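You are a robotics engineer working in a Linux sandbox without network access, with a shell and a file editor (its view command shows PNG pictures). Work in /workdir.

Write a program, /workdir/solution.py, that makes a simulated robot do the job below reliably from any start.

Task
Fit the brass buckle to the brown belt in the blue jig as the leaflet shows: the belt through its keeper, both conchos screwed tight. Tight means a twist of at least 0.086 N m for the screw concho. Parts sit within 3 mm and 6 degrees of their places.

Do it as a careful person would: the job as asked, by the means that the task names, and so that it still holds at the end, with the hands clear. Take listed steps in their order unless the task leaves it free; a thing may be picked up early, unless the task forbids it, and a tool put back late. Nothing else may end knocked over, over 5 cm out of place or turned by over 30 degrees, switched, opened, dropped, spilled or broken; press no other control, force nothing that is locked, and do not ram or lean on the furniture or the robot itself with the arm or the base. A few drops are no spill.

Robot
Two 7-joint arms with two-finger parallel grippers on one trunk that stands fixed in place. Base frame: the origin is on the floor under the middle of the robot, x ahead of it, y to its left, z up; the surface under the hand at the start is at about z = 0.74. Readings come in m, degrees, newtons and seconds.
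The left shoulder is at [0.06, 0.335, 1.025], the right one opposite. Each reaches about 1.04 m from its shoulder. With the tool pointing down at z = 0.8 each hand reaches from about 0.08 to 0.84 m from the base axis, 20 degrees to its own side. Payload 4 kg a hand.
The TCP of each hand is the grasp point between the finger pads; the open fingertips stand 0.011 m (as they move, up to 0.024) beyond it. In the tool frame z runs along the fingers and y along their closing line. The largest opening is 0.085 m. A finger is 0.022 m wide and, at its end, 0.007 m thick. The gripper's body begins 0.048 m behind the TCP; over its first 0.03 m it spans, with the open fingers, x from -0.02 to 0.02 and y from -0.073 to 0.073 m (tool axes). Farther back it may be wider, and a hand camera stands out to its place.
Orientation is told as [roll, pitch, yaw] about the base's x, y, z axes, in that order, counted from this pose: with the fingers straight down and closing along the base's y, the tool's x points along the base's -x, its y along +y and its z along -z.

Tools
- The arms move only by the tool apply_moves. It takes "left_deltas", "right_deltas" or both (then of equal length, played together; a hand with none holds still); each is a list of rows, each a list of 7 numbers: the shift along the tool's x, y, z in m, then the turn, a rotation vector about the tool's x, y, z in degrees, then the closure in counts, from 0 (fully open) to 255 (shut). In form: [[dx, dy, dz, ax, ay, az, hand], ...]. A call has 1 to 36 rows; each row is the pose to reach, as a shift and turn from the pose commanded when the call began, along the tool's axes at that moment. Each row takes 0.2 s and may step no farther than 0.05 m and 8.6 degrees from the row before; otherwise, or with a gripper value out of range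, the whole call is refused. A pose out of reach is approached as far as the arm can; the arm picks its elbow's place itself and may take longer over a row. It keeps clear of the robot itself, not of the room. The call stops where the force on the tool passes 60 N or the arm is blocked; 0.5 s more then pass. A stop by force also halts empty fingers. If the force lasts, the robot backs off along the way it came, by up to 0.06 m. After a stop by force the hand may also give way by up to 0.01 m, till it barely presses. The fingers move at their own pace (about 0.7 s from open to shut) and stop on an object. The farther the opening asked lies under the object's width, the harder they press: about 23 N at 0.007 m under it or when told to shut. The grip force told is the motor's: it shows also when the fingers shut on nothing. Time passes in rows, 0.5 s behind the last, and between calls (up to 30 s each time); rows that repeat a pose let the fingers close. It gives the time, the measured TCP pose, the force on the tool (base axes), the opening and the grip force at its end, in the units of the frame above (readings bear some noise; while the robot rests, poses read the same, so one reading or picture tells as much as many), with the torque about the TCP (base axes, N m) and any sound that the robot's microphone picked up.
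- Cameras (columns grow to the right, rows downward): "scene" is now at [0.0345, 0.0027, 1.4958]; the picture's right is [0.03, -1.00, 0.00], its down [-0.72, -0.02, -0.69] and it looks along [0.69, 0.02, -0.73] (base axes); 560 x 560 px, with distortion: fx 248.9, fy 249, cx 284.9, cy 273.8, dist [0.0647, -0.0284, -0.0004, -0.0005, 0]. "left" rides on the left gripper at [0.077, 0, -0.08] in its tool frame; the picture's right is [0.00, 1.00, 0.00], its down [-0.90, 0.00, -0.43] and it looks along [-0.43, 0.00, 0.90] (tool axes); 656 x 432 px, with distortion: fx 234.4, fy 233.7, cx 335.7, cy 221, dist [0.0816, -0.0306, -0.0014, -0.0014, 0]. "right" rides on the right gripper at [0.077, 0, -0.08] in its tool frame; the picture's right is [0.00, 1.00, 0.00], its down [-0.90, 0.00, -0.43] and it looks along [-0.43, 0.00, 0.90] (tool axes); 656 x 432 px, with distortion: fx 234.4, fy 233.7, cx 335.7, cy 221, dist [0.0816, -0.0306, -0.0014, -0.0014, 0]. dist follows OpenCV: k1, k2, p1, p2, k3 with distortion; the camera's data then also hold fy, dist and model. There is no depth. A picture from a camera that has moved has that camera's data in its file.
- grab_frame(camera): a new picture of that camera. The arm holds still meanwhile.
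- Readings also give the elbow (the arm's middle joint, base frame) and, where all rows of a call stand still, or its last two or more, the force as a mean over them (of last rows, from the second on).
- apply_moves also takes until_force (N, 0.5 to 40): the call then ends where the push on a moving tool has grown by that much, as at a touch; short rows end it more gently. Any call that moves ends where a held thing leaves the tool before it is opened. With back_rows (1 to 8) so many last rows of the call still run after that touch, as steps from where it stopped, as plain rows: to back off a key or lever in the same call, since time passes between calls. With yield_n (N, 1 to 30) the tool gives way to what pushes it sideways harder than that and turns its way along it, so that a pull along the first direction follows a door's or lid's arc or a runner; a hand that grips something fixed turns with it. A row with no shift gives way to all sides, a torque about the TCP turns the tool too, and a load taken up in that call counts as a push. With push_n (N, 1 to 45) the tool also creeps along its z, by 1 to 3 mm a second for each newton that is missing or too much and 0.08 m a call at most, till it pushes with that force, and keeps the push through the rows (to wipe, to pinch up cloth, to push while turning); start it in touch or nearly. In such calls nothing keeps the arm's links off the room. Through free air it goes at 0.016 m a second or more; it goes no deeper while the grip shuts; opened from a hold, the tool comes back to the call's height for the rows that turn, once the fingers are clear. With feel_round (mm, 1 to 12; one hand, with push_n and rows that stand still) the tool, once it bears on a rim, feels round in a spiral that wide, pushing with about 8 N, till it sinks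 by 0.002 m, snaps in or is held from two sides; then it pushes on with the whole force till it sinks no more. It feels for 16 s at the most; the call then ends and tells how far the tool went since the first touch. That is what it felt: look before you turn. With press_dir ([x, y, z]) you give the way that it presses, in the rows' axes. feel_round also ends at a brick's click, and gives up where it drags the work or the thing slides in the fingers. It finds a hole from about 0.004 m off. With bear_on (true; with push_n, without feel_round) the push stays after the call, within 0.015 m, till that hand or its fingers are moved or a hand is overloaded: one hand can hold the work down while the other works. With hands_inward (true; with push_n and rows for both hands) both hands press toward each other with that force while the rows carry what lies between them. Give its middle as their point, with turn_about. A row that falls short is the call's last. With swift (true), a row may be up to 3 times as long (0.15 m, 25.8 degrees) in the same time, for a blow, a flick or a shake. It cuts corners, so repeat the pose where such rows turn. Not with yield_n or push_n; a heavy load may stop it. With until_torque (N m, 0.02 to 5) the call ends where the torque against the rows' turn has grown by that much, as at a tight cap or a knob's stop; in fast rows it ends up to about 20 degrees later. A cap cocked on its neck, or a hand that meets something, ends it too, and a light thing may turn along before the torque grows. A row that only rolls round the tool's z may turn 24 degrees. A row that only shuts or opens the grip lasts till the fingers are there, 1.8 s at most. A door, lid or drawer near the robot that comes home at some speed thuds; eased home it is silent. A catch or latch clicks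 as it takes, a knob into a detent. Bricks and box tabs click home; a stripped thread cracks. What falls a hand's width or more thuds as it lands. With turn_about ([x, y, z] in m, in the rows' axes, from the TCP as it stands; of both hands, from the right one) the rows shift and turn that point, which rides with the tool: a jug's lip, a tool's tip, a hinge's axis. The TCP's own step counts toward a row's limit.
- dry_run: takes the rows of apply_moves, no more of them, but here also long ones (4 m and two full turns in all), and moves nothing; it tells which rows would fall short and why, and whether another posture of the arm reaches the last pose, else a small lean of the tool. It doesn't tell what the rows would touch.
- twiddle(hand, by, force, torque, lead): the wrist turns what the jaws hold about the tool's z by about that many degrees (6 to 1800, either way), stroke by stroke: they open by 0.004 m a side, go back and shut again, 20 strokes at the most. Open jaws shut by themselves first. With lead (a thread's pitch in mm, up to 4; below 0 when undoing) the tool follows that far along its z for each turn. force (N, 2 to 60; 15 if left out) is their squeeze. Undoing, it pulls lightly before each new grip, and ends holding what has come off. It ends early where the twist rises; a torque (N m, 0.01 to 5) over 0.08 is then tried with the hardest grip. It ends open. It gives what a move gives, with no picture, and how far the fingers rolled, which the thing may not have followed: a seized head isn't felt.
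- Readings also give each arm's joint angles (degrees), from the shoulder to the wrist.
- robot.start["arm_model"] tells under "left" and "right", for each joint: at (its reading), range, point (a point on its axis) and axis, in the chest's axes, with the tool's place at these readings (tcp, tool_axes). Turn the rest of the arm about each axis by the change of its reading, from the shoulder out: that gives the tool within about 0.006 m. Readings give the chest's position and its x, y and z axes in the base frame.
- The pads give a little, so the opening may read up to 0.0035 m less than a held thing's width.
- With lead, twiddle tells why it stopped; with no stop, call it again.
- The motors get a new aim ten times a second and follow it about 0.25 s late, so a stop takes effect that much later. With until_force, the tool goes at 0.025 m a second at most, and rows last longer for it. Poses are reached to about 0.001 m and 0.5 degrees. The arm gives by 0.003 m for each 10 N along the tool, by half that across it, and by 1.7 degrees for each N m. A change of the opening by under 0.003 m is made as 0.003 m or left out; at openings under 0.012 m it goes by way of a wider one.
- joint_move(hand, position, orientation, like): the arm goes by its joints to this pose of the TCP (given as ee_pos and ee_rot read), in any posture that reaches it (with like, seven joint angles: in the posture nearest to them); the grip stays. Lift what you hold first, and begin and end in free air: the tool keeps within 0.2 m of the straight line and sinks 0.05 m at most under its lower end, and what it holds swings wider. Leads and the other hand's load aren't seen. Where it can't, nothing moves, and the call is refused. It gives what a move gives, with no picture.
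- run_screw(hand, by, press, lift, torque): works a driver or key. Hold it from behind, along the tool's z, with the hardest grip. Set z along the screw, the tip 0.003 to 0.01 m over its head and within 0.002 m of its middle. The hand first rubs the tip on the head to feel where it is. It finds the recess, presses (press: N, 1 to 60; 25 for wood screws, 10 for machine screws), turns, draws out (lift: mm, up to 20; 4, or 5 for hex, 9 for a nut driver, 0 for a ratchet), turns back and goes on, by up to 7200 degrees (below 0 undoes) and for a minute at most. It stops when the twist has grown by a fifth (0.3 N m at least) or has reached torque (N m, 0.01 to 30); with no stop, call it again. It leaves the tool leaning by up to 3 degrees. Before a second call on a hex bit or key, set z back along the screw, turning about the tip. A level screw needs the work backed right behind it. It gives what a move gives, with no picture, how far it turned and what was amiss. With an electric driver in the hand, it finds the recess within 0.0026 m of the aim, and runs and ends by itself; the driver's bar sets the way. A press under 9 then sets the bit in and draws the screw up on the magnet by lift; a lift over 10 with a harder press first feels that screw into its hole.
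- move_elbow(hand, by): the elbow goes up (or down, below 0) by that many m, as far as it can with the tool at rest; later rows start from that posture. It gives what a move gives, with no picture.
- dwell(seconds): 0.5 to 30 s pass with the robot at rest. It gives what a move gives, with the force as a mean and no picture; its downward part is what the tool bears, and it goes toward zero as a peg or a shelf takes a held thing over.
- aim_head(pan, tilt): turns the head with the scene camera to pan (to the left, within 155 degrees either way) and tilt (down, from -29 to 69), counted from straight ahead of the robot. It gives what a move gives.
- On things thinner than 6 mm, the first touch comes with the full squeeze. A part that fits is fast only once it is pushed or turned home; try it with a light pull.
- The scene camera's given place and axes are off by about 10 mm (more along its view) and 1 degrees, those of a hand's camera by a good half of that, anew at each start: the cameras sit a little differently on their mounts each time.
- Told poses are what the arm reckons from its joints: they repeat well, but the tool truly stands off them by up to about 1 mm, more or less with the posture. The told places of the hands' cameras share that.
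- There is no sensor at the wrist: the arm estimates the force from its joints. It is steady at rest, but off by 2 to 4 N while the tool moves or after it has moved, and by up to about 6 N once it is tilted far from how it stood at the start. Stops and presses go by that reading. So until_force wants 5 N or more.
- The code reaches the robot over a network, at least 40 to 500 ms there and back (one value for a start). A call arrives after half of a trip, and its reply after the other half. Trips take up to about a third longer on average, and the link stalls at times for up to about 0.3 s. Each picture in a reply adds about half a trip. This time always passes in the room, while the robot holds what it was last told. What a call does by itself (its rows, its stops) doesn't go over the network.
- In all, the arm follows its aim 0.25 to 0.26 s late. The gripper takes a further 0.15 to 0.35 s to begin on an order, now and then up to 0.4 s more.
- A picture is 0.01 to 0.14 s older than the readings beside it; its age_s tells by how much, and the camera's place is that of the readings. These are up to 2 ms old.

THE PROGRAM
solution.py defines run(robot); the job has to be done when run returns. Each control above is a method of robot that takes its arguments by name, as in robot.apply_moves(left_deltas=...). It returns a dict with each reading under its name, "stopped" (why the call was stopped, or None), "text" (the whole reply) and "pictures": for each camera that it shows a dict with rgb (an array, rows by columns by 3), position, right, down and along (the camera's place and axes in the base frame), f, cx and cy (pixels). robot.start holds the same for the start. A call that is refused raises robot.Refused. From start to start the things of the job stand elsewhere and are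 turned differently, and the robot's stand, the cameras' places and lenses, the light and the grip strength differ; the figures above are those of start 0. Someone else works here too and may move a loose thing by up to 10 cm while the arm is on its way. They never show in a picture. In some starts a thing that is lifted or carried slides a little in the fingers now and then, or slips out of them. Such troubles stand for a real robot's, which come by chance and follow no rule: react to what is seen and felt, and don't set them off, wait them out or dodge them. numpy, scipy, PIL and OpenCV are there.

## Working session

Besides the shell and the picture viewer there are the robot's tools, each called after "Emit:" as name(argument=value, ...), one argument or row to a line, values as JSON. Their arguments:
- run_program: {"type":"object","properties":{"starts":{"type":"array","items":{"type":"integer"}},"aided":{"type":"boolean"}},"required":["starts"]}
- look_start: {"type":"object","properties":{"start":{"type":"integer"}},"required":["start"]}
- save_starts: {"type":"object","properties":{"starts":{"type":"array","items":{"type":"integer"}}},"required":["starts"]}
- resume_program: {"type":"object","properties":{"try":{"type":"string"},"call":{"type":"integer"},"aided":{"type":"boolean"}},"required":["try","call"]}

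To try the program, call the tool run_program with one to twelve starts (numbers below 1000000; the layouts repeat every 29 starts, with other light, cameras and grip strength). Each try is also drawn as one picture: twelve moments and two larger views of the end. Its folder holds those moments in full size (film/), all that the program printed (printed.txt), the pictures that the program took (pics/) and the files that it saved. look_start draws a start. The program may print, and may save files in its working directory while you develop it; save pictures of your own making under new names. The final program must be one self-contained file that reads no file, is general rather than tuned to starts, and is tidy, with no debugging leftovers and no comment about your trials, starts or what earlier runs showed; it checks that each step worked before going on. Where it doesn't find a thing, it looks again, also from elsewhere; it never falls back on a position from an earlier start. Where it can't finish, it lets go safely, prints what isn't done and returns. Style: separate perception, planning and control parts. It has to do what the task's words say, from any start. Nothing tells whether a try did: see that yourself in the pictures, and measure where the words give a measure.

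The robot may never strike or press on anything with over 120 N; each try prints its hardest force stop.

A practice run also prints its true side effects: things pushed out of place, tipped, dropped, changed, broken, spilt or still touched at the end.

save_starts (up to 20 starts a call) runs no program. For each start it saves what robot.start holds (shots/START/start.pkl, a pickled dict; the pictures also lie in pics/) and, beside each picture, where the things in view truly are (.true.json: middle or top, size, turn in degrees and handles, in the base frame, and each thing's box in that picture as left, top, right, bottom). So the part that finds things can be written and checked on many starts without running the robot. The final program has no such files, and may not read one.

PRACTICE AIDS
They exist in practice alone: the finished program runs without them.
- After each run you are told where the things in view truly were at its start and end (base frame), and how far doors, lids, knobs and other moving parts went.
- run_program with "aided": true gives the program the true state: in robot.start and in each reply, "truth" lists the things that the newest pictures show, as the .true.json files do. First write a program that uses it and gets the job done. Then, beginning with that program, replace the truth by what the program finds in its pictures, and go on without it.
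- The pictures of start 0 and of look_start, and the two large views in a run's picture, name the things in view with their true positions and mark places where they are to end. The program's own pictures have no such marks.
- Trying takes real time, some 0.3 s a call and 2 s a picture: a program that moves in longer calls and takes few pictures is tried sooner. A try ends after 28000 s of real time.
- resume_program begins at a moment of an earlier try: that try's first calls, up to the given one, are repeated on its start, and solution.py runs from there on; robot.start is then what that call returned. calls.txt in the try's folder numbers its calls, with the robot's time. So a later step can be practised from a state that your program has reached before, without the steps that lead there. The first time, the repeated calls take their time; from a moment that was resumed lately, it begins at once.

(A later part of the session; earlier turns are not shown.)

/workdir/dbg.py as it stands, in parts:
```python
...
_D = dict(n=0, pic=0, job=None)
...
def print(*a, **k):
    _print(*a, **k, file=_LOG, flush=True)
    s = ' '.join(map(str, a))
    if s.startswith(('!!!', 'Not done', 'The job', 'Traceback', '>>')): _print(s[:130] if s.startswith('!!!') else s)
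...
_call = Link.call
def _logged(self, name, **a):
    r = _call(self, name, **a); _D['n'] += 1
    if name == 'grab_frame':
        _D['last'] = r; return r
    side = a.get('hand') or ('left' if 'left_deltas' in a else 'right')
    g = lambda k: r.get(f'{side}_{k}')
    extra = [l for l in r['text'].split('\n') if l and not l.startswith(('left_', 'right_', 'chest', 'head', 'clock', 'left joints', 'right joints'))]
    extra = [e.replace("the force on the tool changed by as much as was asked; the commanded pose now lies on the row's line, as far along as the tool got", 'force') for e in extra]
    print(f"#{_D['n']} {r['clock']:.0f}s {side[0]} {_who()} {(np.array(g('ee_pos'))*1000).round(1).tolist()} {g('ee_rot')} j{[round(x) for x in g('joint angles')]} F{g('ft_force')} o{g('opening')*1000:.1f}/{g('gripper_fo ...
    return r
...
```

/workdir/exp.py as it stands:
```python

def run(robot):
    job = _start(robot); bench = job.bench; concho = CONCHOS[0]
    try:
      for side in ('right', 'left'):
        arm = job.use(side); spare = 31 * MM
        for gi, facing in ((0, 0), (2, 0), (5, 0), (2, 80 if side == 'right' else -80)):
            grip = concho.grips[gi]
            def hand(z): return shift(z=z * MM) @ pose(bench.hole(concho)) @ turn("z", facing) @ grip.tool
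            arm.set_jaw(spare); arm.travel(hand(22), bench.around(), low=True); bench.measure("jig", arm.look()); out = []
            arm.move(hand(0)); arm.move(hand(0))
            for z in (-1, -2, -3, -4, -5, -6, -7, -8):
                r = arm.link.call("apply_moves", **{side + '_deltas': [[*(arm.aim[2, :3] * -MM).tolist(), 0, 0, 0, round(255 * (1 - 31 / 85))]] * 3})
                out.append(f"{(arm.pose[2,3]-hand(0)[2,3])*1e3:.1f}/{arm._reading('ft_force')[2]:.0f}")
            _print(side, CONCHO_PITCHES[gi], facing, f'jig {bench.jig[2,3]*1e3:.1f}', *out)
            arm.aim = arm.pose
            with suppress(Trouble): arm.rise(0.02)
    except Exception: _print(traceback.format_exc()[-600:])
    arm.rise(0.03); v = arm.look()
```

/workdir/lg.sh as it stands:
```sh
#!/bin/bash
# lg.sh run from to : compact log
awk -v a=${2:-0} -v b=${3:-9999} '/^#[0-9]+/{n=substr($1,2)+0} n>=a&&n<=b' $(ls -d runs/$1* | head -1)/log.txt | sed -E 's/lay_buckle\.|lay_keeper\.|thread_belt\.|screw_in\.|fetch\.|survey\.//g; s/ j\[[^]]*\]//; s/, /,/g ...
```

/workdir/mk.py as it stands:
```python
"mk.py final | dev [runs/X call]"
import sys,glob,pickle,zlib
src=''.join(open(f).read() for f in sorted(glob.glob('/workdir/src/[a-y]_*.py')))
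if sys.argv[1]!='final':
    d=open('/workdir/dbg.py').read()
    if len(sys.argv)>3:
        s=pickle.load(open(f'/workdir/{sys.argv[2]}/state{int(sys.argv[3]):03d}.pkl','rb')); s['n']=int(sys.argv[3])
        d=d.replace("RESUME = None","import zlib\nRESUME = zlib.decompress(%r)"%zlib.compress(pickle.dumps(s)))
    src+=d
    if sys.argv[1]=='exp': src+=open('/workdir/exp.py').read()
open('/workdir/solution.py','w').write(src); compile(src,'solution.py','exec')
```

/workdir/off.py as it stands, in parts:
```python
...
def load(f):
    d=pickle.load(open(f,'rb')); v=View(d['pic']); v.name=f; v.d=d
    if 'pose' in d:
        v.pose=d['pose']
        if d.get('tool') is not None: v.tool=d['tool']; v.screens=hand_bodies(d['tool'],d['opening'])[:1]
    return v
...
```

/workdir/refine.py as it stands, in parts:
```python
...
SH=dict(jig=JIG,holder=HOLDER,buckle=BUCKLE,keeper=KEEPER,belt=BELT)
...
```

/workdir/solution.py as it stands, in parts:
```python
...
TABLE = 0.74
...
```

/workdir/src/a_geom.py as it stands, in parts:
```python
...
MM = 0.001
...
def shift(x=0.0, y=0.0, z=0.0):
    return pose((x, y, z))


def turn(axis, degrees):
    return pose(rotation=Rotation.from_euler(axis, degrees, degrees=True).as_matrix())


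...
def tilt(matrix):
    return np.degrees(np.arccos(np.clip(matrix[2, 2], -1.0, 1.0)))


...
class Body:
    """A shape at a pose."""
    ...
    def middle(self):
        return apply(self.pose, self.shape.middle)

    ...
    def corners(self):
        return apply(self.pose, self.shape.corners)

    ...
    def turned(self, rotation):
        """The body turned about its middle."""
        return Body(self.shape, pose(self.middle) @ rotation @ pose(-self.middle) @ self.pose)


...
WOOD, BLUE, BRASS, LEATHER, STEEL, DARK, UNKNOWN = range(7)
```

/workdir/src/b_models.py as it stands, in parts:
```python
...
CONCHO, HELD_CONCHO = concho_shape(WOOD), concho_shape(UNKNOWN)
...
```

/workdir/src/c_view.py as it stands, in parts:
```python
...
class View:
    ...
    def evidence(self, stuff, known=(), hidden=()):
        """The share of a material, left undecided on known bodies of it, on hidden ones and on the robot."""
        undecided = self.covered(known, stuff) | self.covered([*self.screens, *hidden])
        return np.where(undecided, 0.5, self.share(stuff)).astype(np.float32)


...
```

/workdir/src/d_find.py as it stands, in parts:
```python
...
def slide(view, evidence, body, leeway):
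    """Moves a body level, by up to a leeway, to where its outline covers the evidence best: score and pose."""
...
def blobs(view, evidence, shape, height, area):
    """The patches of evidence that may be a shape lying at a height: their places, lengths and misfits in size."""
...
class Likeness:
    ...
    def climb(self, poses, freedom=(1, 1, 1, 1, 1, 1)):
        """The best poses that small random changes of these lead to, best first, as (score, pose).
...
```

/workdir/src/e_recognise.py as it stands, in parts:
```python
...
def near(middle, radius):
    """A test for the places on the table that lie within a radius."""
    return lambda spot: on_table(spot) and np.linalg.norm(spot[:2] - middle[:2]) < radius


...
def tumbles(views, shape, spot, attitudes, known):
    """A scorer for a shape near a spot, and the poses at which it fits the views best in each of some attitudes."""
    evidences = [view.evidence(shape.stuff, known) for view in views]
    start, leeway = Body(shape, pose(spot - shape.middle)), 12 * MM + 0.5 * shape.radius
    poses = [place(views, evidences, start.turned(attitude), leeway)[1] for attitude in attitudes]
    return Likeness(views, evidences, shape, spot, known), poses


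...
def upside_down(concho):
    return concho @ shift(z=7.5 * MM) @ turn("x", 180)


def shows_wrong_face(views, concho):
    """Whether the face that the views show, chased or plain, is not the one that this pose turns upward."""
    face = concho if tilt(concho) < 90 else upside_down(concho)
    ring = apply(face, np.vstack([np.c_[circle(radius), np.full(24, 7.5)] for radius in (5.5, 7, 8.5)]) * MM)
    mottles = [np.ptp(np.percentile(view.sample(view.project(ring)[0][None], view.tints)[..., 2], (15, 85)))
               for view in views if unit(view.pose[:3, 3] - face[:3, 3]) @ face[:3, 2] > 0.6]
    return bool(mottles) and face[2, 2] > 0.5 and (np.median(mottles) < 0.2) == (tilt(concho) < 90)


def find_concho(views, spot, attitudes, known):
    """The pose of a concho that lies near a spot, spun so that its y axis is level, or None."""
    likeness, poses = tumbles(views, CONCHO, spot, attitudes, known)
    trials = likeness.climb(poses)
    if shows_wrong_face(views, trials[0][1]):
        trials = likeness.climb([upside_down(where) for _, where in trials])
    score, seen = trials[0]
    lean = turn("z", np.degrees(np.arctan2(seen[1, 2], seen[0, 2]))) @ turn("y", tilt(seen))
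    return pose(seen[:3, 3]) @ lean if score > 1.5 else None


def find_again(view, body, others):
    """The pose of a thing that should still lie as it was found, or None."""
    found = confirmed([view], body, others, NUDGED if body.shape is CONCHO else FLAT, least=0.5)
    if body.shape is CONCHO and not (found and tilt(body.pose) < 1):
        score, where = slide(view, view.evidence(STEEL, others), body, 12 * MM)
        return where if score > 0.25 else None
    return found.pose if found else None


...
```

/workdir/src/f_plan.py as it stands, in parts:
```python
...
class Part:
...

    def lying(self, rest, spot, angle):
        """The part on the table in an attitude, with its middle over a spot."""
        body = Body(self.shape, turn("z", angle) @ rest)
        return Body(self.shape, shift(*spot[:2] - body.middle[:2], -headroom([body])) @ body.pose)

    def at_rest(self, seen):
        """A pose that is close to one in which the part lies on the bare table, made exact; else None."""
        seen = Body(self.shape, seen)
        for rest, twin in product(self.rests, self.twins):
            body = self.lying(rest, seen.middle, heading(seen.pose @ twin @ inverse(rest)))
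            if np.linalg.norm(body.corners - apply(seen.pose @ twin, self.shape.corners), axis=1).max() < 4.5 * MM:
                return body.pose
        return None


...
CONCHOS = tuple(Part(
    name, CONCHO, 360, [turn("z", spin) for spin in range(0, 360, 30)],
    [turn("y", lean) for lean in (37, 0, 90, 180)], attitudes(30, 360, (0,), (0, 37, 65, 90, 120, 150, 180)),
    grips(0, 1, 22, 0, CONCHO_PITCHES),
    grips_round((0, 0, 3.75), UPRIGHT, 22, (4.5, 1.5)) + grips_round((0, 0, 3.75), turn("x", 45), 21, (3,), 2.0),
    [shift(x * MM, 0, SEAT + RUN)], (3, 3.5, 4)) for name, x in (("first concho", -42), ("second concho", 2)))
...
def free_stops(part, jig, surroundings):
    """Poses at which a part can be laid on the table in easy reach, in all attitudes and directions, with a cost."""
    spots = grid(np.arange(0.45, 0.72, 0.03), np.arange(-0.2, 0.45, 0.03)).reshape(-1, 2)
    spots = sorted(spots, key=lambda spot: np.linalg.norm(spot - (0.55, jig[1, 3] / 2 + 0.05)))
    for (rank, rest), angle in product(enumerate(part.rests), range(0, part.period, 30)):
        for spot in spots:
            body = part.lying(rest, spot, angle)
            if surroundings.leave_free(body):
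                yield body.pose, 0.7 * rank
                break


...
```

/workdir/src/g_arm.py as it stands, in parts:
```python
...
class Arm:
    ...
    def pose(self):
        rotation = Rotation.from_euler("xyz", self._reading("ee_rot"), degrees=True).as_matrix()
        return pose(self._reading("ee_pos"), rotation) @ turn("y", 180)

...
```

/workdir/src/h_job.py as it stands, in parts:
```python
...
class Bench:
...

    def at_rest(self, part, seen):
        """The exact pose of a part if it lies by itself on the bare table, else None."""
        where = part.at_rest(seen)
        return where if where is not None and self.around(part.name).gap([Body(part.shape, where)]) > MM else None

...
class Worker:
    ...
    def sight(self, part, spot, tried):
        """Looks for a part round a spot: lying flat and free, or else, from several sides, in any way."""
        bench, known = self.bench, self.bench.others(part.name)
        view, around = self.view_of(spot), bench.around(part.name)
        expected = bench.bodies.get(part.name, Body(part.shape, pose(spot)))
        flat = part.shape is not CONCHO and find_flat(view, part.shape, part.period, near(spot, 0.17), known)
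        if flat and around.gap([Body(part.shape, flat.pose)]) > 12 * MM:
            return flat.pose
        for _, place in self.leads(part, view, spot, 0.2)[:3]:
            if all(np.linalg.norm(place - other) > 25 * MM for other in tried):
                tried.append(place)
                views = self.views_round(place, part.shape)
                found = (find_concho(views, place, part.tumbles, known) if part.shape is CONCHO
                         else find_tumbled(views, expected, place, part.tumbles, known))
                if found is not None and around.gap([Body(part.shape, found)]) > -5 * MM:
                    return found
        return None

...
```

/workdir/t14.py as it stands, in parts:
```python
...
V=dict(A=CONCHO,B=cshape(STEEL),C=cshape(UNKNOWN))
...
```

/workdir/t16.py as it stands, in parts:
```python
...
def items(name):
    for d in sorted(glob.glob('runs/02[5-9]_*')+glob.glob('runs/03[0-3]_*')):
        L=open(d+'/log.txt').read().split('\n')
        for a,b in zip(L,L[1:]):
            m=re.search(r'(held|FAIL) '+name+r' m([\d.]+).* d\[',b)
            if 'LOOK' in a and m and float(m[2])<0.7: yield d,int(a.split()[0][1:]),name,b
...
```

```bash
cd /workdir && python3 - <<'E'
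import re
p='src/e_recognise.py'; s=open(p).read()
a=s.index('def find_concho('); b=s.index('def find_again(')
s=s[:a]+'''def lying(shape, rest, spot, angle):
    """A shape on the table in an attitude and a direction, with its middle over a spot."""
    body = Body(shape, turn("z", angle) @ rest)
    return Body(shape, shift(*spot[:2] - body.middle[:2], TABLE - body.corners[:, 2].min()) @ body.pose)


def find_concho(views, spot, attitudes, rests, known):
    """The pose of a concho that lies near a spot, spun so that its y axis is level, or None.

    The attitudes in which it rests on the bare table are preferred to others that fit a little better."""
    likeness, poses = tumbles(views, CONCHO, spot, attitudes, known)
    score, seen = likeness.climb(poses)[0]
    body = Body(CONCHO, seen)
    outlined = np.median([slide(view, view.evidence(STEEL, known), body, 2 * MM)[0] for view in views])
    if score < 1.5 or outlined < 0.33 or body.corners[:, 2].min() > TABLE + 50 * MM:
        return None
    trials = [(score, seen), likeness.climb([upside_down(seen)])[0]]
    for rest in rests:
        poses = [lying(CONCHO, rest, body.middle, angle).pose for angle in range(0, 360, 60)]
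        score, where = likeness.climb(poses, freedom=(1, 1, 0, 0, 0, 1))[0]
        trials.append((1.11 * score, where))
    _, seen = max(trials, key=lambda trial: trial[0] * (0.8 if shows_wrong_face(views, trial[1]) else 1.0))
    return pose(seen[:3, 3]) @ turn("z", np.degrees(np.arctan2(seen[1, 2], seen[0, 2]))) @ turn("y", tilt(seen))


'''+s[b:]
s=s.replace("(np.median(mottles) < 0.2)","(np.median(mottles) < 0.16)")
open(p,'w').write(s)
p='src/f_plan.py'; s=open(p).read()
a=s.index('    def lying(self'); b=s.index('    def at_rest(self')
s=s[:a]+s[b:]
s=s.replace("self.lying(rest, seen.middle","lying(self.shape, rest, seen.middle").replace("part.lying(rest, spot, angle)","lying(part.shape, rest, spot, angle)")
open(p,'w').write(s)
p='src/h_job.py'; s=open(p).read()
s=s.replace("find_concho(views, place, part.tumbles, known) if","find_concho(views, place, part.tumbles, part.rests, known) if")
open(p,'w').write(s)
E
grep -n "lying(" src/*.py; cat off.py | head -30
cat > t24.py <<'E'
from t20 import *
def one(c):
    d,n,fs,spot,t,old=c; V=[load(f) for f in fs]; t0=time.time()
    known=[Body(SH.get(k,CONCHO),P) for k,P in V[0].d['world'].items() if not ('concho' in k and (np.linalg.norm(P[:3,3]-spot)<0.03 or tilt(P)>5))]
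    B=sorted(blobs(V[0],V[0].evidence(STEEL,known),CONCHO,TABLE+0.018,near(spot,0.17)),key=lambda b:np.linalg.norm((b[0]-spot)[:2])+0.05*b[2])
    if t and B: spot=B[0][0]
    part=CONCHOS[0]; P=find_concho(V,spot,part.tumbles,part.rests,known)
    txt=f"{d} {n} "
    if P is None: txt+='None'
    else:
        b=Body(CONCHO,P); txt+=f"t{tilt(P):.0f} dir{np.degrees(np.arctan2(P[1,2],P[0,2])):.0f} z{b.corners[:,2].min()*1e3:.0f}"
        if t: txt+=f" d{((b.middle-t['centre'])*1e3).round(1)}"
    if t: txt+=f" | true t{t['tilt']}"
    return txt+f' {time.time()-t0:.0f}s'
if __name__=='__main__':
    A=[c for c in C if bool(c[4])==(sys.argv[1]=='true')]
    with Pool(2) as p: print('\n'.join(p.map(one,A)))
E
export OMP_NUM_THREADS=1; time python3 t24.py true
```

```text
src/e_recognise.py:86:def lying(shape, rest, spot, angle):
src/e_recognise.py:104:        poses = [lying(CONCHO, rest, body.middle, angle).pose for angle in range(0, 360, 60)]
src/f_plan.py:217:            body = lying(self.shape, rest, seen.middle, heading(seen.pose @ twin @ inverse(rest)))
src/f_plan.py:336:            body = lying(part.shape, rest, spot, angle)
"offline helpers"
import pickle,glob,sys,time,json
for _f in sorted(glob.glob('/workdir/src/[a-y]_*.py')): exec(compile(open(_f).read(),_f,'exec'))
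from mont import mont
np.set_printoptions(suppress=True,linewidth=200)
U=np.array([1e3,1e3,1e3,57.3,57.3,57.3])
def load(f):
    d=pickle.load(open(f,'rb')); v=View(d['pic']); v.name=f; v.d=d
    if 'pose' in d:
        v.pose=d['pose']
        if d.get('tool') is not None: v.tool=d['tool']; v.screens=hand_bodies(d['tool'],d['opening'])[:1]
    return v
def overlay(v,bodies,others=(),scale=3,pad=15,gain=1.4,allp=True):
    im=np.clip(cv2.resize(v.rgb,None,fx=scale,fy=scale,interpolation=cv2.INTER_CUBIC)*gain,0,255).astype(np.uint8)[:,:,::-1].copy()
    P=[]
    for b in bodies:
        idx,px,ac,ow,st=clear_edges(v,b,[o for o in [*bodies,*others,*v.screens] if o is not b],margin=0.35 if allp else 2.2)
        P.append(px)
        for p in px: cv2.circle(im,tuple(np.round(((p+0.5)*scale-0.5)*16).astype(int)),12,(0,0,255),-1,cv2.LINE_AA,4)
    P=np.vstack(P)
    if len(P)==0 or pad is None: return im
    lo=np.maximum((P.min(0)-pad)*scale,0).astype(int); hi=((P.max(0)+pad)*scale).astype(int)
    return im[lo[1]:hi[1],lo[0]:hi[0]]
CAM_IN_TOOL=pose((0.0768,0,-0.0805),np.c_[[0,1,0],unit(np.array([-0.9022,0,-0.4312])),unit(np.array([-0.4312,0,0.9022]))])
def truth(s):
    T={}
    for c in ['scene','left','right']:
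        for t in json.load(open(f'/workdir/shots/{s}/pics/000_{c}.true.json'))['things']: T[t['name']]=t
    return T
JIGS={0:(.705,0),1:(.655,.1),2:(.705,-.1),3:(.705,0),4:(.705,0),5:(.705,.05),6:(.755,.05),7:(.705,.05),8:(.705,.1),9:(.705,.05),10:(.705,-.1),11:(.705,-.05),12:(.705,.05),13:(.705,.1),14:(.655,-.05),15:(.755,.05),16:(.705,.05),17:(.705,0),18:(.755,-.05),19:(.755,0)}
031_start13 134 t37 dir63 z740 d[0.5 1.3 0.5] | true t37 22s
033_start35 195 t37 dir-30 z740 d[-2.   1.6  0.5] | true t38 18s
033_start35 218 t37 dir-28 z740 d[-0.8  0.1  0.5] | true t37 26s
034_start41 131 t180 dir29 z740 d[0.7 1.3 0. ] | true t180 19s
034_start41 155 t90 dir-118 z740 d[-0.2  0.3 -0.3] | true t90 21s
034_start44 190 t0 dir0 z740 d[ 1.4 -1.2  0. ] | true t0 20s
034_start44 256 t180 dir9 z740 d[ 1.1 -1.9  0. ] | true t180 19s
034_start44 271 t180 dir-1 z740 d[ 1.1 -1.5  0. ] | true t180 22s
034_start44 293 t90 dir117 z740 d[ 1.1 -1.7 -0.3] | true t90 21s
034_start47 146 t18 dir71 z757 d[ 0.2 -0.8  1.4] | true t0 21s
034_start47 170 t180 dir21 z740 d[ 1.2 -1.2  0. ] | true t180 19s
034_start47 194 t90 dir-60 z740 d[ 0.9 -0.8 -0.3] | true t90 23s
034_start47 217 t90 dir-94 z740 d[ 0.9 -0.2 -0.3] | true t90 23s
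034_start47 239 t90 dir-40 z740 d[ 1.1 -0.4 -0.3] | true t90 20s
034_start47 457 t23 dir-100 z764 d[-0.9 -0.8  2.8] | true t0 25s
021_start5 46 t37 dir121 z740 d[ 0.8 -2.4  0.5] | true t37 21s
021_start5 65 t34 dir-174 z764 d[ 0.2 -1.3  0.6] | true t37 21s
021_start6 55 t34 dir116 z763 d[ 0.1 -0.1 -0.7] | true t37 20s
021_start7 46 t37 dir-170 z740 d[2.3 0.8 0.5] | true t37 14s
021_start9 46 t180 dir-124 z740 d[0.3 0.7 0. ] | true t180 14s
021_start9 65 t14 dir13 z763 d[-0.7 -0.   0.4] | true t37 17s
022_start10 46 t180 dir148 z740 d[-0.1  0.4  0. ] | true t180 20s
022_start10 67 t152 dir-116 z762 d[-0.4  0.6  0.9] | true t150 22s
022_start11 46 t104 dir-173 z743 d[-0.3 -0.5  2.5] | true t114 13s
022_start11 67 t21 dir-8 z766 d[ 0.5 -0.2  1.8] | true t0 19s
022_start12 46 t37 dir-114 z740 d[ 0.8 -0.4  0.5] | true t37 26s
022_start12 67 t38 dir-168 z764 d[ 0.8 -0.5  0.3] | true t37 26s
022_start15 46 t0 dir0 z740 d[ 0.4 -1.   0. ] | true t0 22s
022_start15 67 t90 dir4 z740 d[ 0.3 -0.6 -0.3] | true t90 24s
022_start16 46 t90 dir-158 z740 d[-0.2 -0.3 -0.3] | true t90 23s
022_start16 67 t169 dir-175 z765 d[-0.4 -0.6  1.7] | true t180 28s
real	5m29.332s
user	10m41.123s
sys	0m1.337s
```

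```bash
cd /workdir && cat > t25.py <<'E'
from t20 import *
def one(c):
    d,n,fs,spot,t,old=c; V=[load(f) for f in fs]; t0=time.time()
    known=[Body(SH.get(k,CONCHO),P) for k,P in V[0].d['world'].items() if not ('concho' in k and (np.linalg.norm(P[:3,3]-spot)<0.03 or tilt(P)>5))]
    B=sorted(blobs(V[0],V[0].evidence(STEEL,known),CONCHO,TABLE+0.018,near(spot,0.17)),key=lambda b:np.linalg.norm((b[0]-spot)[:2])+0.05*b[2])
    if t and B: spot=B[0][0]
    L,poses=tumbles(V,CONCHO,spot,CONCHOS[0].tumbles,known); s,P=L.climb(poses)[0]; b=Body(CONCHO,P)
    txt=f"{d} {n} s{s:.2f} t{tilt(P):.0f} |"
    for rest in CONCHOS[0].rests:
        r,Q=L.climb([Body(CONCHO,pose(b.middle-CONCHO.middle)).turned(turn('z',a)@rest).pose for a in range(0,360,60)],(1,1,1,0,0,1))[0]
        txt+=f" {tilt(rest):.0f}:{r/s:.2f}"+('W' if shows_wrong_face(V,Q) else '')
    return txt+f" | true t{t['tilt']} {t['centre']} jig{V[0].d['world']['jig'][:2,3].round(3)}"
if __name__=='__main__':
    A=[c for c in C if c[4] and c[4]['centre'][2]>0.758]
    with Pool(2) as p: print('\n'.join(p.map(one,A)))
E
export OMP_NUM_THREADS=1; time python3 t25.py; time python3 t24.py false | awk '{print $3}' | sort | uniq -c
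```

```text
034_start47 146 s5.49 t18 | 37:0.97 0:0.97 90:0.84 180:0.97W | true t0 [0.751, -0.262, 0.765] jig[ 0.756 -0.051]
034_start47 457 s6.05 t23 | 37:0.97 0:0.95 90:0.81 180:0.95W | true t0 [0.755, -0.052, 0.77] jig[ 0.756 -0.051]
021_start5 65 s4.58 t146 | 37:1.00 0:0.99 90:0.73 180:0.99W | true t37 [0.697, -0.051, 0.772] jig[0.705 0.05 ]
021_start6 55 s4.55 t146 | 37:1.00 0:0.97 90:0.75 180:0.97W | true t37 [0.736, -0.009, 0.772] jig[0.755 0.049]
021_start9 65 s4.87 t166 | 37:1.00 0:0.99 90:0.71 180:0.98W | true t37 [0.719, -0.019, 0.772] jig[0.705 0.051]
022_start10 67 s6.38 t152 | 37:0.94W 0:0.91 90:0.84 180:0.91W | true t150 [0.7, -0.14, 0.771] jig[ 0.705 -0.099]
022_start11 67 s6.88 t21 | 37:0.97 0:0.97 90:0.85 180:0.96W | true t0 [0.724, -0.144, 0.773] jig[ 0.705 -0.05 ]
022_start12 67 s7.58 t38 | 37:1.00 0:0.99 90:0.85 180:0.99W | true t37 [0.712, -0.005, 0.772] jig[0.704 0.05 ]
022_start16 67 s6.37 t169 | 37:0.99 0:0.99W 90:0.85 180:0.99 | true t180 [0.693, -0.052, 0.773] jig[0.705 0.05 ]
     69 None
real	1m30.962s
user	2m55.427s
sys	0m0.996s

real	2m8.069s
user	3m58.684s
sys	0m2.524s
```

```bash
cd /workdir && python3 - <<'E'
p='src/e_recognise.py'; s=open(p).read()
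s=s.replace('''def find_concho(views, spot, attitudes, rests, known):''','''def find_concho(views, expected, spot, attitudes, rests, known):''')
s=s.replace('''    The attitudes in which it rests on the bare table are preferred to others that fit a little better."""''','''    The expected pose and those in which it rests on the bare table come before others that fit a little better."""''')
s=s.replace('''    trials = [(score, seen), likeness.climb([upside_down(seen)])[0]]
    for rest in rests:
        poses = [lying(CONCHO, rest, body.middle, angle).pose for angle in range(0, 360, 60)]
        score, where = likeness.climb(poses, freedom=(1, 1, 0, 0, 0, 1))[0]
        trials.append((1.11 * score, where))
''','''    likely = [likeness.climb([lying(CONCHO, rest, body.middle, angle).pose for angle in range(0, 360, 60)],
                             freedom=(1, 1, 0, 0, 0, 1))[0] for rest in rests]
    if np.linalg.norm(expected.middle - body.middle) < 4.5 * MM:
        likely.append(likeness.climb([expected.pose], freedom=(1, 1, 1, 0, 0, 0))[0])
    trials = [(score, seen), likeness.climb([upside_down(seen)])[0], *((1.11 * gain, where) for gain, where in likely)]
''')
open(p,'w').write(s)
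p='src/h_job.py'; s=open(p).read()
s=s.replace("find_concho(views, place, part.tumbles, part.rests, known) if","find_concho(views, expected, place, part.tumbles, part.rests, known) if")
open(p,'w').write(s)
p='dbg.py'; s=open(p).read()
s=s.replace("    r = _call(self, name, **a); _D['n'] += 1\n","    if _D['n'] > 750: raise RuntimeError('too many calls')\n    r = _call(self, name, **a); _D['n'] += 1\n")
open(p,'w').write(s)
E
grep -n "too many" dbg.py; sed -n 92,115p src/e_recognise.py
cat > t26.py <<'E'
from refine import *
for n in (203,226):
    v=load(f'runs/034_start47/v{n}.pkl'); W=v.d['world']
    for k,P in W.items():
        if 'concho' in k and tilt(P)>5: print(n,k,round(tilt(P)),P[:3,3].round(3))
    t=[t for t in v.d['truth'] if t['name']=='screw concho']; print([(x['centre'],x['tilt']) for x in t])
E
export OMP_NUM_THREADS=1; python3 t26.py; W=170 ./lg.sh 034_start47 190 228 | grep -v "^#.*travel" | head -50
```

```text
20:    if _D['n'] > 750: raise RuntimeError('too many calls')
def find_concho(views, expected, spot, attitudes, rests, known):
    """The pose of a concho that lies near a spot, spun so that its y axis is level, or None.

    The expected pose and those in which it rests on the bare table come before others that fit a little better."""
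    likeness, poses = tumbles(views, CONCHO, spot, attitudes, known)
    score, seen = likeness.climb(poses)[0]
    body = Body(CONCHO, seen)
    outlined = np.median([slide(view, view.evidence(STEEL, known), body, 2 * MM)[0] for view in views])
    if score < 1.5 or outlined < 0.33 or body.corners[:, 2].min() > TABLE + 50 * MM:
        return None
    likely = [likeness.climb([lying(CONCHO, rest, body.middle, angle).pose for angle in range(0, 360, 60)],
                             freedom=(1, 1, 0, 0, 0, 1))[0] for rest in rests]
    if np.linalg.norm(expected.middle - body.middle) < 4.5 * MM:
        likely.append(likeness.climb([expected.pose], freedom=(1, 1, 1, 0, 0, 0))[0])
    trials = [(score, seen), likeness.climb([upside_down(seen)])[0], *((1.11 * gain, where) for gain, where in likely)]
    _, seen = max(trials, key=lambda trial: trial[0] * (0.8 if shows_wrong_face(views, trial[1]) else 1.0))
    return pose(seen[:3, 3]) @ turn("z", np.degrees(np.arctan2(seen[1, 2], seen[0, 2]))) @ turn("y", tilt(seen))


def find_again(view, body, others):
    """The pose of a thing that should still lie as it was found, or None."""
    found = confirmed([view], body, others, NUDGED if body.shape is CONCHO else FLAT, least=0.5)
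    if body.shape is CONCHO and not (found and tilt(body.pose) < 1):
        score, where = slide(view, view.evidence(STEEL, others), body, 12 * MM)
203 first concho 59 [0.534 0.005 0.75 ]
[([0.534, 0.009, 0.751], 90), ([0.755, -0.316, 0.758], 0)]
226 first concho 57 [0.54  0.012 0.749]
[([0.541, 0.015, 0.751], 90), ([0.755, -0.316, 0.758], 0)]
     leads [(0.01,[535.0,6.0])]
     tumbled concho [534.0,5.0,750.3] h71.0 t58.9 | true [0.534,0.009] z0.738 h-150.0 t90
=== STEP after call 200: move_on first concho
     plan first concho STAGE[r f71 p-14 r0 w22/40 c0.2 d0 [534.0,5.0,750.3] h71.0 t58.9][r f30 p8 r0 w22/40 c0.1 d0 [539.0,9.4,746.9] h30.0 t37.0] 16s
     FAIL concho m0.32 c0.37 [533.1,5.0,750.4] h71.0 t58.9 moved 0.9/0.0 | true [0.534,0.009] z0.738 h-150.0 t90
     again [533.9,2.2,750.3] h71.0 t58.9 | true [0.534,0.009] z0.738 h-150.0 t90
#204 552s r move_on.pick.move [536.1,10.7,803.0] [0.0,-13.8,-109.0] F[2.2,1.1,-0.3] o40.3/0
#205 556s r move_on.pick.feel [536.7,9.5,769.3] [-0.1,-13.9,-109.0] F[0.8,0.3,0.9] o40.3/0
     short -1.6
#207 559s r move_on.lay_down.carry.move [536.6,9.0,787.5] [-0.1,-13.8,-109.0] F[0.3,1.6,-2.3] o18.0/38
#209 571s r move_on.lay_down.touch_down.feel [538.8,9.4,769.9] [0.1,7.9,-150.1] F[0.5,1.2,0.9] o18.0/38 stopped in row 35 (right hand): force
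#210 573s r move_on.lay_down.touch_down.feel [539.0,9.6,769.9] [0.1,7.9,-150.1] F[0.4,1.5,1.0] o18.0/38 stopped in row 6 (right hand): force
     short 2.8
#212 576s r move_on.lay_down.rise.move [538.7,10.1,794.9] [0.1,7.9,-150.1] F[2.4,0.0,-0.2] o26.6/0
=== STEP after call 212: hunt first concho
     leads [(0.0,[541.0,12.0]),(0.35,[396.0,92.0])]
     tumbled concho [539.9,12.1,749.5] h50.3 t56.5 | true [0.541,0.015] z0.736 h178.0 t90
=== STEP after call 223: move_on first concho
     plan first concho STAGE[r f50 p-12 r0 w22/40 c0.1 d0 [539.9,12.1,749.5] h-129.7 t56.5][r f30 p8 r0 w22/40 c0.1 d0 [539.0,9.4,746.9] h-150.0 t37.0] 8s
     FAIL concho m0.35 c0.39 [538.6,10.7,749.6] h-129.7 t56.5 moved 1.9/0.0 | true [0.541,0.015] z0.736 h178.0 t90
     again [537.9,7.7,749.5] h-129.7 t56.5 | true [0.541,0.015] z0.736 h178.0 t90
#227 616s r move_on.pick.move [542.4,13.6,801.9] [0.0,-11.5,-129.7] F[1.8,2.8,1.9] o39.6/0
#228 619s r move_on.pick.feel [541.9,13.0,768.2] [0.0,-11.6,-129.7] F[0.3,1.7,1.7] o39.6/0
     short -2.1
```

```bash
cd /workdir && python3 mk.py dev && wc -l solution.py
```

```text
2137 solution.py
```

Emit:
run_program(
  starts=[41,43,47],
  aided=true,
)

```text
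start 41: the program ran to its end; ended at 977 s after 313 calls; force stops 0; side effects: none; picture: runs/040_start41/film.png
truly, at the start (base frame, m): brass buckle middle [0.685, 0.352, 0.744], turned 61.0 degrees; belt keeper middle [0.771, 0.191, 0.747], turned -144.0 degrees; drilled belt strap middle [0.526, 0.019, 0.773], turned -67.0 degrees; screw concho middle [0.705, -0.164, 0.758], turned -90.0 degrees; screw concho middle [0.705, -0.216, 0.758], turned -90.0 degrees; thumb nut middle [0.605, 0.6, 0.747], turned -90.0 degrees
truly, at the end (base frame, m): brass buckle middle [0.705, 0.102, 0.765], turned -89.0 degrees; belt keeper middle [0.705, 0.012, 0.769], turned 90.0 degrees; drilled belt strap middle [0.705, 0.021, 0.797], turned -90.0 degrees; screw concho middle [0.705, 0.092, 0.77], turned -16.0 degrees; screw concho middle [0.705, 0.048, 0.77], turned 27.0 degrees; thumb nut middle [0.605, 0.525, 0.747], turned -90.0 degrees; thumb nut middle [0.605, 0.6, 0.747], turned -90.0 degrees; stop pin middle [0.68, 0.595, 0.761], turned -90.0 degrees; drive punch middle [0.77, 0.545, 0.782], turned -90.0 degrees; drive punch middle [0.77, 0.581, 0.782], turned -90.0 degrees; drive punch middle [0.77, 0.509, 0.782], turned -90.0 degrees; drive punch middle [0.77, 0.617, 0.782], turned -90.0 degrees; drive punch middle [0.77, 0.473, 0.782], turned -90.0 degrees
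truly, parts that move: brass buckle prong turns from 0 (shut) to 75 (open) degrees: -0 at the start, -0 to -0 on the way, -0 at the end
!!! TROUBLE at 35: stopped in row 5 (left hand): the held thing left the tool; the commanded pose is now the measured one
!!! TROUBLE at 148: stopped in row 12 (right hand): the held thing left the tool; the commanded pose is now the measured one
!!! TROUBLE at 170: the fingers did not shut on the first concho as they should
The job is done.

start 43: the program ran to its end; ended at 1314 s after 462 calls; force stops 0; side effects: none; picture: runs/040_start43/film.png
truly, at the start (base frame, m): brass buckle middle [0.51, 0.078, 0.744], turned -25.0 degrees; belt keeper middle [0.615, 0.189, 0.747], turned 64.0 degrees; drilled belt strap middle [0.551, -0.211, 0.773], turned -102.0 degrees; screw concho middle [0.655, -0.264, 0.758], turned -90.0 degrees; screw concho middle [0.655, -0.316, 0.758], turned -90.0 degrees; brass buckle prong middle [0.47, 0.097, 0.751], turned to -0.0 degrees (shut 0.0, open 75.0); buckle leaflet middle [0.889, 0.065, 0.873], turned -101.0 degrees; drive punch middle [0.72, 0.373, 0.782], turned -90.0 degrees; thumb nut middle [0.555, 0.425, 0.747], turned -90.0 degrees; drive punch middle [0.72, 0.409, 0.782], turned -90.0 degrees
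truly, at the end (base frame, m): brass buckle middle [0.655, 0.002, 0.764], turned -91.0 degrees; belt keeper middle [0.655, -0.088, 0.769], turned 89.0 degrees; drilled belt strap middle [0.627, -0.214, 0.77], turned -92.0 degrees; screw concho middle [0.655, -0.316, 0.758], turned -90.0 degrees; thumb nut middle [0.555, 0.5, 0.747], turned -90.0 degrees; thumb nut middle [0.555, 0.425, 0.747], turned -90.0 degrees; stop pin middle [0.63, 0.495, 0.761], turned -90.0 degrees; drive punch middle [0.72, 0.517, 0.782], turned -90.0 degrees; drive punch middle [0.72, 0.445, 0.782], turned -90.0 degrees; drive punch middle [0.72, 0.409, 0.782], turned -90.0 degrees; drive punch middle [0.72, 0.373, 0.782], turned -90.0 degrees
truly, parts that move: brass buckle prong turns from 0 (shut) to 75 (open) degrees: -0 at the start, -0 to -0 on the way, -0 at the end
!!! TROUBLE at 38: stopped in row 4 (left hand): the held thing left the tool; the commanded pose is now the measured one
!!! TROUBLE at 104: stopped in row 8 (right hand): the held thing left the tool; the commanded pose is now the measured one
!!! TROUBLE at 123: the belt is no longer where it was seen
!!! TROUBLE at 138: the belt is no longer where it was seen
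!!! TROUBLE at 153: the belt is no longer where it was seen
!!! TROUBLE at 168: the belt is no longer where it was seen
!!! TROUBLE at 183: the belt is no longer where it was seen
!!! TROUBLE at 198: the belt is no longer where it was seen
!!! TROUBLE at 213: the belt is no longer where it was seen
!!! TROUBLE at 228: the belt is no longer where it was seen
!!! TROUBLE at 243: the belt is no longer where it was seen
!!! TROUBLE at 258: the belt is no longer where it was seen
!!! TROUBLE at 273: the belt is no longer where it was seen
!!! TROUBLE at 288: the belt is no longer where it was seen
!!! TROUBLE at 313: the belt is no longer where it was seen
!!! TROUBLE at 328: the belt is no longer where it was seen
!!! TROUBLE at 343: the belt is no longer where it was seen
!!! TROUBLE at 368: the belt is no longer where it was seen
!!! TROUBLE at 383: the belt is no longer where it was seen
!!! TROUBLE at 398: the belt is no longer where it was seen
!!! TROUBLE at 413: the belt is no longer where it was seen
!!! TROUBLE at 428: the belt is no longer where it was seen
!!! TROUBLE at 443: the belt is no longer where it was seen
!!! TROUBLE at 458: the belt is no longer where it was seen
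Not done: the belt is not in its place.
Not done: the first concho is not screwed tight.
Not done: the second concho is not screwed tight.

start 47: the program ran to its end; ended at 791 s after 262 calls; force stops 0; side effects: none; picture: runs/040_start47/film.png
truly, at the start (base frame, m): brass buckle middle [0.655, 0.195, 0.744], turned 122.0 degrees; belt keeper middle [0.644, 0.064, 0.747], turned 139.0 degrees; drilled belt strap middle [0.563, -0.091, 0.773], turned -96.0 degrees; screw concho middle [0.755, -0.264, 0.758], turned -90.0 degrees; screw concho middle [0.755, -0.316, 0.758], turned -90.0 degrees; brass buckle prong middle [0.679, 0.157, 0.751], turned to -0.0 degrees (shut 0.0, open 75.0); thumb nut middle [0.655, 0.425, 0.747], turned -90.0 degrees; drive punch middle [0.82, 0.373, 0.782], turned -90.0 degrees
truly, at the end (base frame, m): brass buckle middle [0.755, 0.002, 0.765], turned -90.0 degrees; belt keeper middle [0.755, -0.088, 0.769], turned -91.0 degrees; drilled belt strap middle [0.755, -0.08, 0.797], turned -90.0 degrees; screw concho middle [0.755, -0.008, 0.77], turned 28.0 degrees; screw concho middle [0.755, -0.052, 0.77], turned 30.0 degrees; thumb nut middle [0.655, 0.5, 0.747], turned -90.0 degrees; thumb nut middle [0.655, 0.425, 0.747], turned -90.0 degrees
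truly, parts that move: brass buckle prong turns from 0 (shut) to 75 (open) degrees: -0 at the start, -0 to -0 on the way, -0 at the end
!!! TROUBLE at 59: stopped in row 6 (left hand): the held thing left the tool; the commanded pose is now the measured one
!!! TROUBLE at 95: stopped in row 12 (right hand): the held thing left the tool; the commanded pose is now the measured one
!!! TROUBLE at 138: stopped in row 17 (right hand): the held thing left the tool; the commanded pose is now the measured one
The job is done.
```

```bash
cd /workdir; W=190 ./lg.sh 040_start43 92 142
```

```text
#92 203s r find_holder.view_of.travel [558.7,-296.3,866.1] [-0.2,20.1,-176.4] F[-1.7,-1.9,0.9] o60.3/0
     search holder 0.66 [653.8,-290.0,740.0] h90.7 t0.0;
     fit  holder m0.89 c0.70 [653.2,-289.7,739.9] h90.7 t0.0 moved 0.6/0.1
     fit  concho m1.00 c0.98 [653.1,-263.7,756.0] h90.7 t0.0 moved 0.2/0.0 | true [0.655,-0.264] z0.749 h-90.0 t0
     fit  concho m1.00 c0.97 [653.8,-315.7,755.9] h90.7 t0.0 moved 0.3/0.0 | true [0.655,-0.316] z0.749 h-90.0 t0
=== STEP after call 93: hunt belt
#94 206s r hunt.sight.view_of.travel [459.1,-234.6,866.2] [0.3,20.1,-166.2] F[0.2,1.0,0.7] o60.3/0
     search belt 0.86 [549.4,-210.2,740.0] h-101.3 t0.0; 0.58 [546.1,-228.6,740.0] h81.3 t0.0;
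     fit  belt m0.99 c0.92 [549.4,-211.4,739.9] h-101.6 t0.1 moved 1.3/0.3 | true [0.551,-0.211] z0.74 h-102.0 t0
     FAIL belt m0.34 c0.65 [549.8,-211.8,739.8] h78.5 t0.0 moved 2.1/0.2 | true [0.551,-0.211] z0.74 h-102.0 t0
     FAIL belt m0.37 c0.71 [546.7,-226.7,739.8] h79.0 t0.0 moved 2.0/2.3 | true [0.551,-0.211] z0.74 h-102.0 t0
     fit  belt m0.99 c0.92 [549.4,-211.4,739.9] h-101.6 t0.2 moved 18.0/2.9 | true [0.551,-0.211] z0.74 h-102.0 t0
=== STEP after call 95: move_on belt
     plan belt FINAL[r f78 p33 r0 w32/50 c0.6 d0 [549.4,-211.5,740.0] h-101.6 t0.0][r f90 p33 r-0 w32/50 c0.6 d0 [654.5,-79.1,764.3] h-89.4 t0.3] 0s
#97 213s r move_on.pick.travel [534.7,-283.4,843.8] [0.0,33.2,-101.7] F[-2.5,0.9,1.1] o50.5/0
     fit  belt m0.99 c0.96 [550.2,-211.2,739.6] h-101.5 t0.2 moved 1.0/0.2 | true [0.551,-0.211] z0.74 h-102.0 t0
     again [550.2,-211.2,739.6] h-101.5 t0.2 | true [0.551,-0.211] z0.74 h-102.0 t0
#99 214s r move_on.pick.move [536.3,-282.3,844.0] [0.0,33.2,-101.7] F[-1.8,-0.7,0.8] o50.5/0
#100 219s r move_on.pick.feel [535.6,-283.1,782.6] [0.0,33.2,-101.7] F[-1.5,0.0,1.2] o50.5/0
     short -0.1
#102 223s r move_on.carry.move [536.0,-282.8,800.9] [-0.4,33.0,-101.6] F[-2.5,2.2,0.1] o31.9/27
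     held belt m0.84 [550.3,-212.0,758.1] h-101.3 t0.4 d[-0.9,-0.4,0.1] | true [0.551,-0.211] z0.758 h-102.0 t0
#104 226s r move_on.carry.travel [632.7,-275.6,835.0] [-0.3,29.5,-92.0] F[-1.3,0.8,0.1] o0.0/22 stopped in row 8 (right hand): the held thing left the tool; the commanded pose is now the mea
!!! TROUBLE at 104: stopped in row 8 (right hand): the held thing left the tool; the commanded pose is now the measured one
stopped in row 8 (right hand): the held thing left the tool; the commanded pose is now the measured one
=== STEP after call 104: recover
#105 227s r recover.free_hand [632.6,-275.9,834.8] [-0.3,29.4,-92.0] F[-0.9,1.4,1.0] o0.0/22
#107 230s r recover.free_hand.rise.move [632.2,-276.1,865.2] [-0.2,29.4,-92.0] F[-0.6,-0.1,0.8] o9.9/0
=== STEP after call 107: hunt belt
#109 236s r hunt.sight.view_of.travel [548.5,-223.6,867.0] [-0.1,20.3,-167.4] F[-0.9,-0.9,2.5] o60.0/0
     search belt 0.55 [600.8,-214.7,740.0] h-85.4 t0.0;
     FAIL belt m0.22 c0.71 [600.7,-215.7,740.4] h-85.4 t0.1 moved 1.1/0.1 | true [0.627,-0.214] z0.74 h-92.0 t60
     FAIL belt m0.10 c0.58 [601.9,-215.1,740.2] h93.7 t0.0 moved 1.4/0.9 | true [0.627,-0.214] z0.74 h-92.0 t60
     leads [(0.09,[605.0,-239.0])]
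#111 239s r hunt.sight.views_round.view_of.travel [501.5,-255.8,942.6] [-0.1,19.6,-170.5] F[-1.0,-0.4,1.0] o60.0/0
#113 242s r hunt.sight.views_round.view_of.travel [515.8,-396.1,939.4] [0.0,20.2,-170.4] F[-0.9,-0.4,0.2] o60.0/0
#115 244s r hunt.sight.views_round.view_of.travel [432.5,-267.6,917.4] [0.0,20.0,-170.6] F[-0.6,-0.4,1.1] o60.0/0
#117 247s r hunt.sight.views_round.view_of.travel [469.7,-119.3,939.1] [0.1,19.9,-170.6] F[0.0,-0.9,-1.2] o60.0/0
     FAIL belt m0.14 c0.24 [634.6,-206.0,788.6] h-91.6 t3.3 moved 1.2/0.2 | true [0.627,-0.214] z0.74 h-92.0 t60
     fit  belt m0.67 c0.93 [591.3,-212.1,762.2] h-90.8 t70.3 moved 8.8/4.6 | true [0.627,-0.214] z0.74 h-92.0 t60
     fit  belt m0.55 c0.94 [594.2,-212.8,755.5] h-91.3 t63.7 moved 2.0/2.0 | true [0.627,-0.214] z0.74 h-92.0 t60
     fit  belt m0.54 c0.94 [593.0,-212.6,757.3] h-92.2 t70.6 moved 2.9/1.3 | true [0.627,-0.214] z0.74 h-92.0 t60
     fit  belt m0.59 c0.93 [593.8,-212.7,756.3] h-91.0 t63.8 moved 0.6/1.9 | true [0.627,-0.214] z0.74 h-92.0 t60
=== STEP after call 118: review
#119 266s r review.view_of.travel [574.2,-78.6,875.9] [0.1,20.0,-153.9] F[-1.1,-0.8,2.3] o60.0/0
     fit  jig m0.96 c0.85 [653.5,-49.5,739.7] h-89.4 t0.3 moved 0.7/0.1
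     fit  buckle m0.86 c0.95 [653.4,2.0,759.6] h-89.8 t0.0 moved 0.4/0.1 | true [0.655,0.002] z0.76 h-91.0 t0
     fit  keeper m0.98 c0.89 [653.6,-87.0,760.8] h90.3 t0.0 moved 0.6/0.2 | true [0.655,-0.088] z0.761 h89.0 t0
=== STEP after call 120: move_on belt
     plan belt STAGE[r f-0 p-16 r-3 w64/82 c0.3 d0 [591.3,-212.1,762.2] h-90.8 t70.3][r f-60 p54 r0 w64/82 c2.8 d0 [509.8,99.9,740.0] h-150.0 t0.0] 7s
#122 279s r move_on.pick.travel [624.5,-282.0,827.2] [-2.9,-16.6,-179.8] F[-0.8,0.2,1.3] o82.9/0
     FAIL belt m0.34 c0.85 [592.4,-214.4,757.9] h-92.4 t69.9 moved 4.9/1.7 | true [0.627,-0.214] z0.74 h-92.0 t60
     again None
!!! TROUBLE at 123: the belt is no longer where it was seen
the belt is no longer where it was seen
=== STEP after call 123: recover
#124 281s r recover.free_hand.rise.move [624.9,-282.7,857.9] [-2.9,-16.5,-179.8] F[0.4,1.2,-0.4] o82.9/0
=== STEP after call 124: hunt belt
#125 284s r hunt.sight.view_of.travel [535.7,-230.8,866.7] [0.2,20.2,-168.6] F[-0.2,-0.7,0.0] o82.9/0
     search belt 0.53 [603.8,-213.6,740.0] h-89.3 t0.0;
     fit  belt m0.73 c0.73 [605.5,-213.3,740.5] h-91.5 t0.0 moved 1.8/2.2 | true [0.627,-0.214] z0.74 h-92.0 t60
     FAIL belt m0.50 c0.51 [605.4,-213.9,740.1] h88.8 t0.0 moved 1.8/1.9 | true [0.627,-0.214] z0.74 h-92.0 t60
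     leads [(0.08,[604.0,-238.0])]
#127 288s r hunt.sight.views_round.view_of.travel [501.4,-255.2,942.1] [-0.3,19.9,-170.2] F[-0.5,-0.4,0.0] o82.9/0
#129 290s r hunt.sight.views_round.view_of.travel [515.1,-395.3,939.1] [0.1,19.9,-170.4] F[-1.1,-0.2,2.0] o82.9/0
#131 293s r hunt.sight.views_round.view_of.travel [432.4,-266.9,917.5] [0.2,19.9,-170.4] F[-0.9,0.2,0.0] o82.9/0
#133 295s r hunt.sight.views_round.view_of.travel [468.8,-118.6,939.2] [0.1,20.3,-170.4] F[-1.2,0.7,1.3] o82.9/0
     fit  belt m0.68 c0.93 [591.1,-212.2,762.1] h-90.9 t72.7 moved 0.3/2.5 | true [0.627,-0.214] z0.74 h-92.0 t60
     fit  belt m0.60 c0.94 [592.9,-212.6,757.6] h-91.1 t67.1 moved 3.4/0.9 | true [0.627,-0.214] z0.74 h-92.0 t60
     fit  belt m0.57 c0.94 [593.8,-212.8,756.1] h-91.1 t64.9 moved 2.4/0.7 | true [0.627,-0.214] z0.74 h-92.0 t60
     fit  belt m0.69 c0.93 [591.4,-212.1,761.9] h-90.9 t71.9 moved 7.0/5.8 | true [0.627,-0.214] z0.74 h-92.0 t60
     fit  belt m0.57 c0.94 [593.8,-212.7,756.2] h-91.1 t64.9 moved 1.3/0.9 | true [0.627,-0.214] z0.74 h-92.0 t60
=== STEP after call 134: review
#135 314s r review.view_of.travel [574.1,-77.7,876.2] [0.0,19.9,-153.9] F[0.3,0.1,0.0] o82.9/0
     fit  jig m0.97 c0.85 [653.1,-49.3,740.0] h-89.3 t0.4 moved 0.5/0.0
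     fit  buckle m0.85 c0.96 [652.9,2.1,759.9] h-89.8 t0.0 moved 0.1/0.1 | true [0.655,0.002] z0.76 h-91.0 t0
     fit  keeper m0.93 c0.88 [653.0,-86.8,761.1] h90.3 t0.0 moved 0.1/0.0 | true [0.655,-0.088] z0.761 h89.0 t0
=== STEP after call 136: move_on belt
     plan belt STAGE[r f-0 p-18 r-2 w64/82 c0.3 d0 [591.4,-212.1,761.9] h-90.9 t71.9][r f-60 p54 r0 w64/82 c2.8 d0 [509.8,99.9,740.0] h-150.0 t0.0] 6s
#137 325s r move_on.pick.travel [627.9,-282.5,825.9] [-2.4,-17.9,179.8] F[0.0,-0.1,1.8] o82.9/0
     FAIL belt m0.36 c0.84 [592.5,-214.1,758.4] h-92.0 t71.6 moved 4.2/1.2 | true [0.627,-0.214] z0.74 h-92.0 t60
     again None
!!! TROUBLE at 138: the belt is no longer where it was seen
the belt is no longer where it was seen
=== STEP after call 138: recover
#139 328s r recover.free_hand.rise.move [628.1,-282.0,856.1] [-2.5,-17.8,179.8] F[0.5,-0.5,0.4] o82.9/0
=== STEP after call 139: hunt belt
#140 331s r hunt.sight.view_of.travel [535.6,-231.4,866.5] [-0.1,20.1,-168.1] F[-0.1,0.0,0.9] o82.9/0
     search belt 0.52 [601.9,-214.3,740.0] h-88.0 t0.0;
     fit  belt m0.73 c0.75 [605.5,-210.9,739.9] h-91.4 t0.1 moved 5.0/3.4 | true [0.627,-0.214] z0.74 h-92.0 t60
     FAIL belt m0.52 c0.51 [605.6,-211.5,740.1] h88.8 t0.0 moved 4.4/3.2 | true [0.627,-0.214] z0.74 h-92.0 t60
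     leads [(0.08,[605.0,-238.0])]
#142 334s r hunt.sight.views_round.view_of.travel [501.9,-255.7,942.7] [0.0,19.8,-170.1] F[-0.6,0.2,0.9] o82.9/0
```

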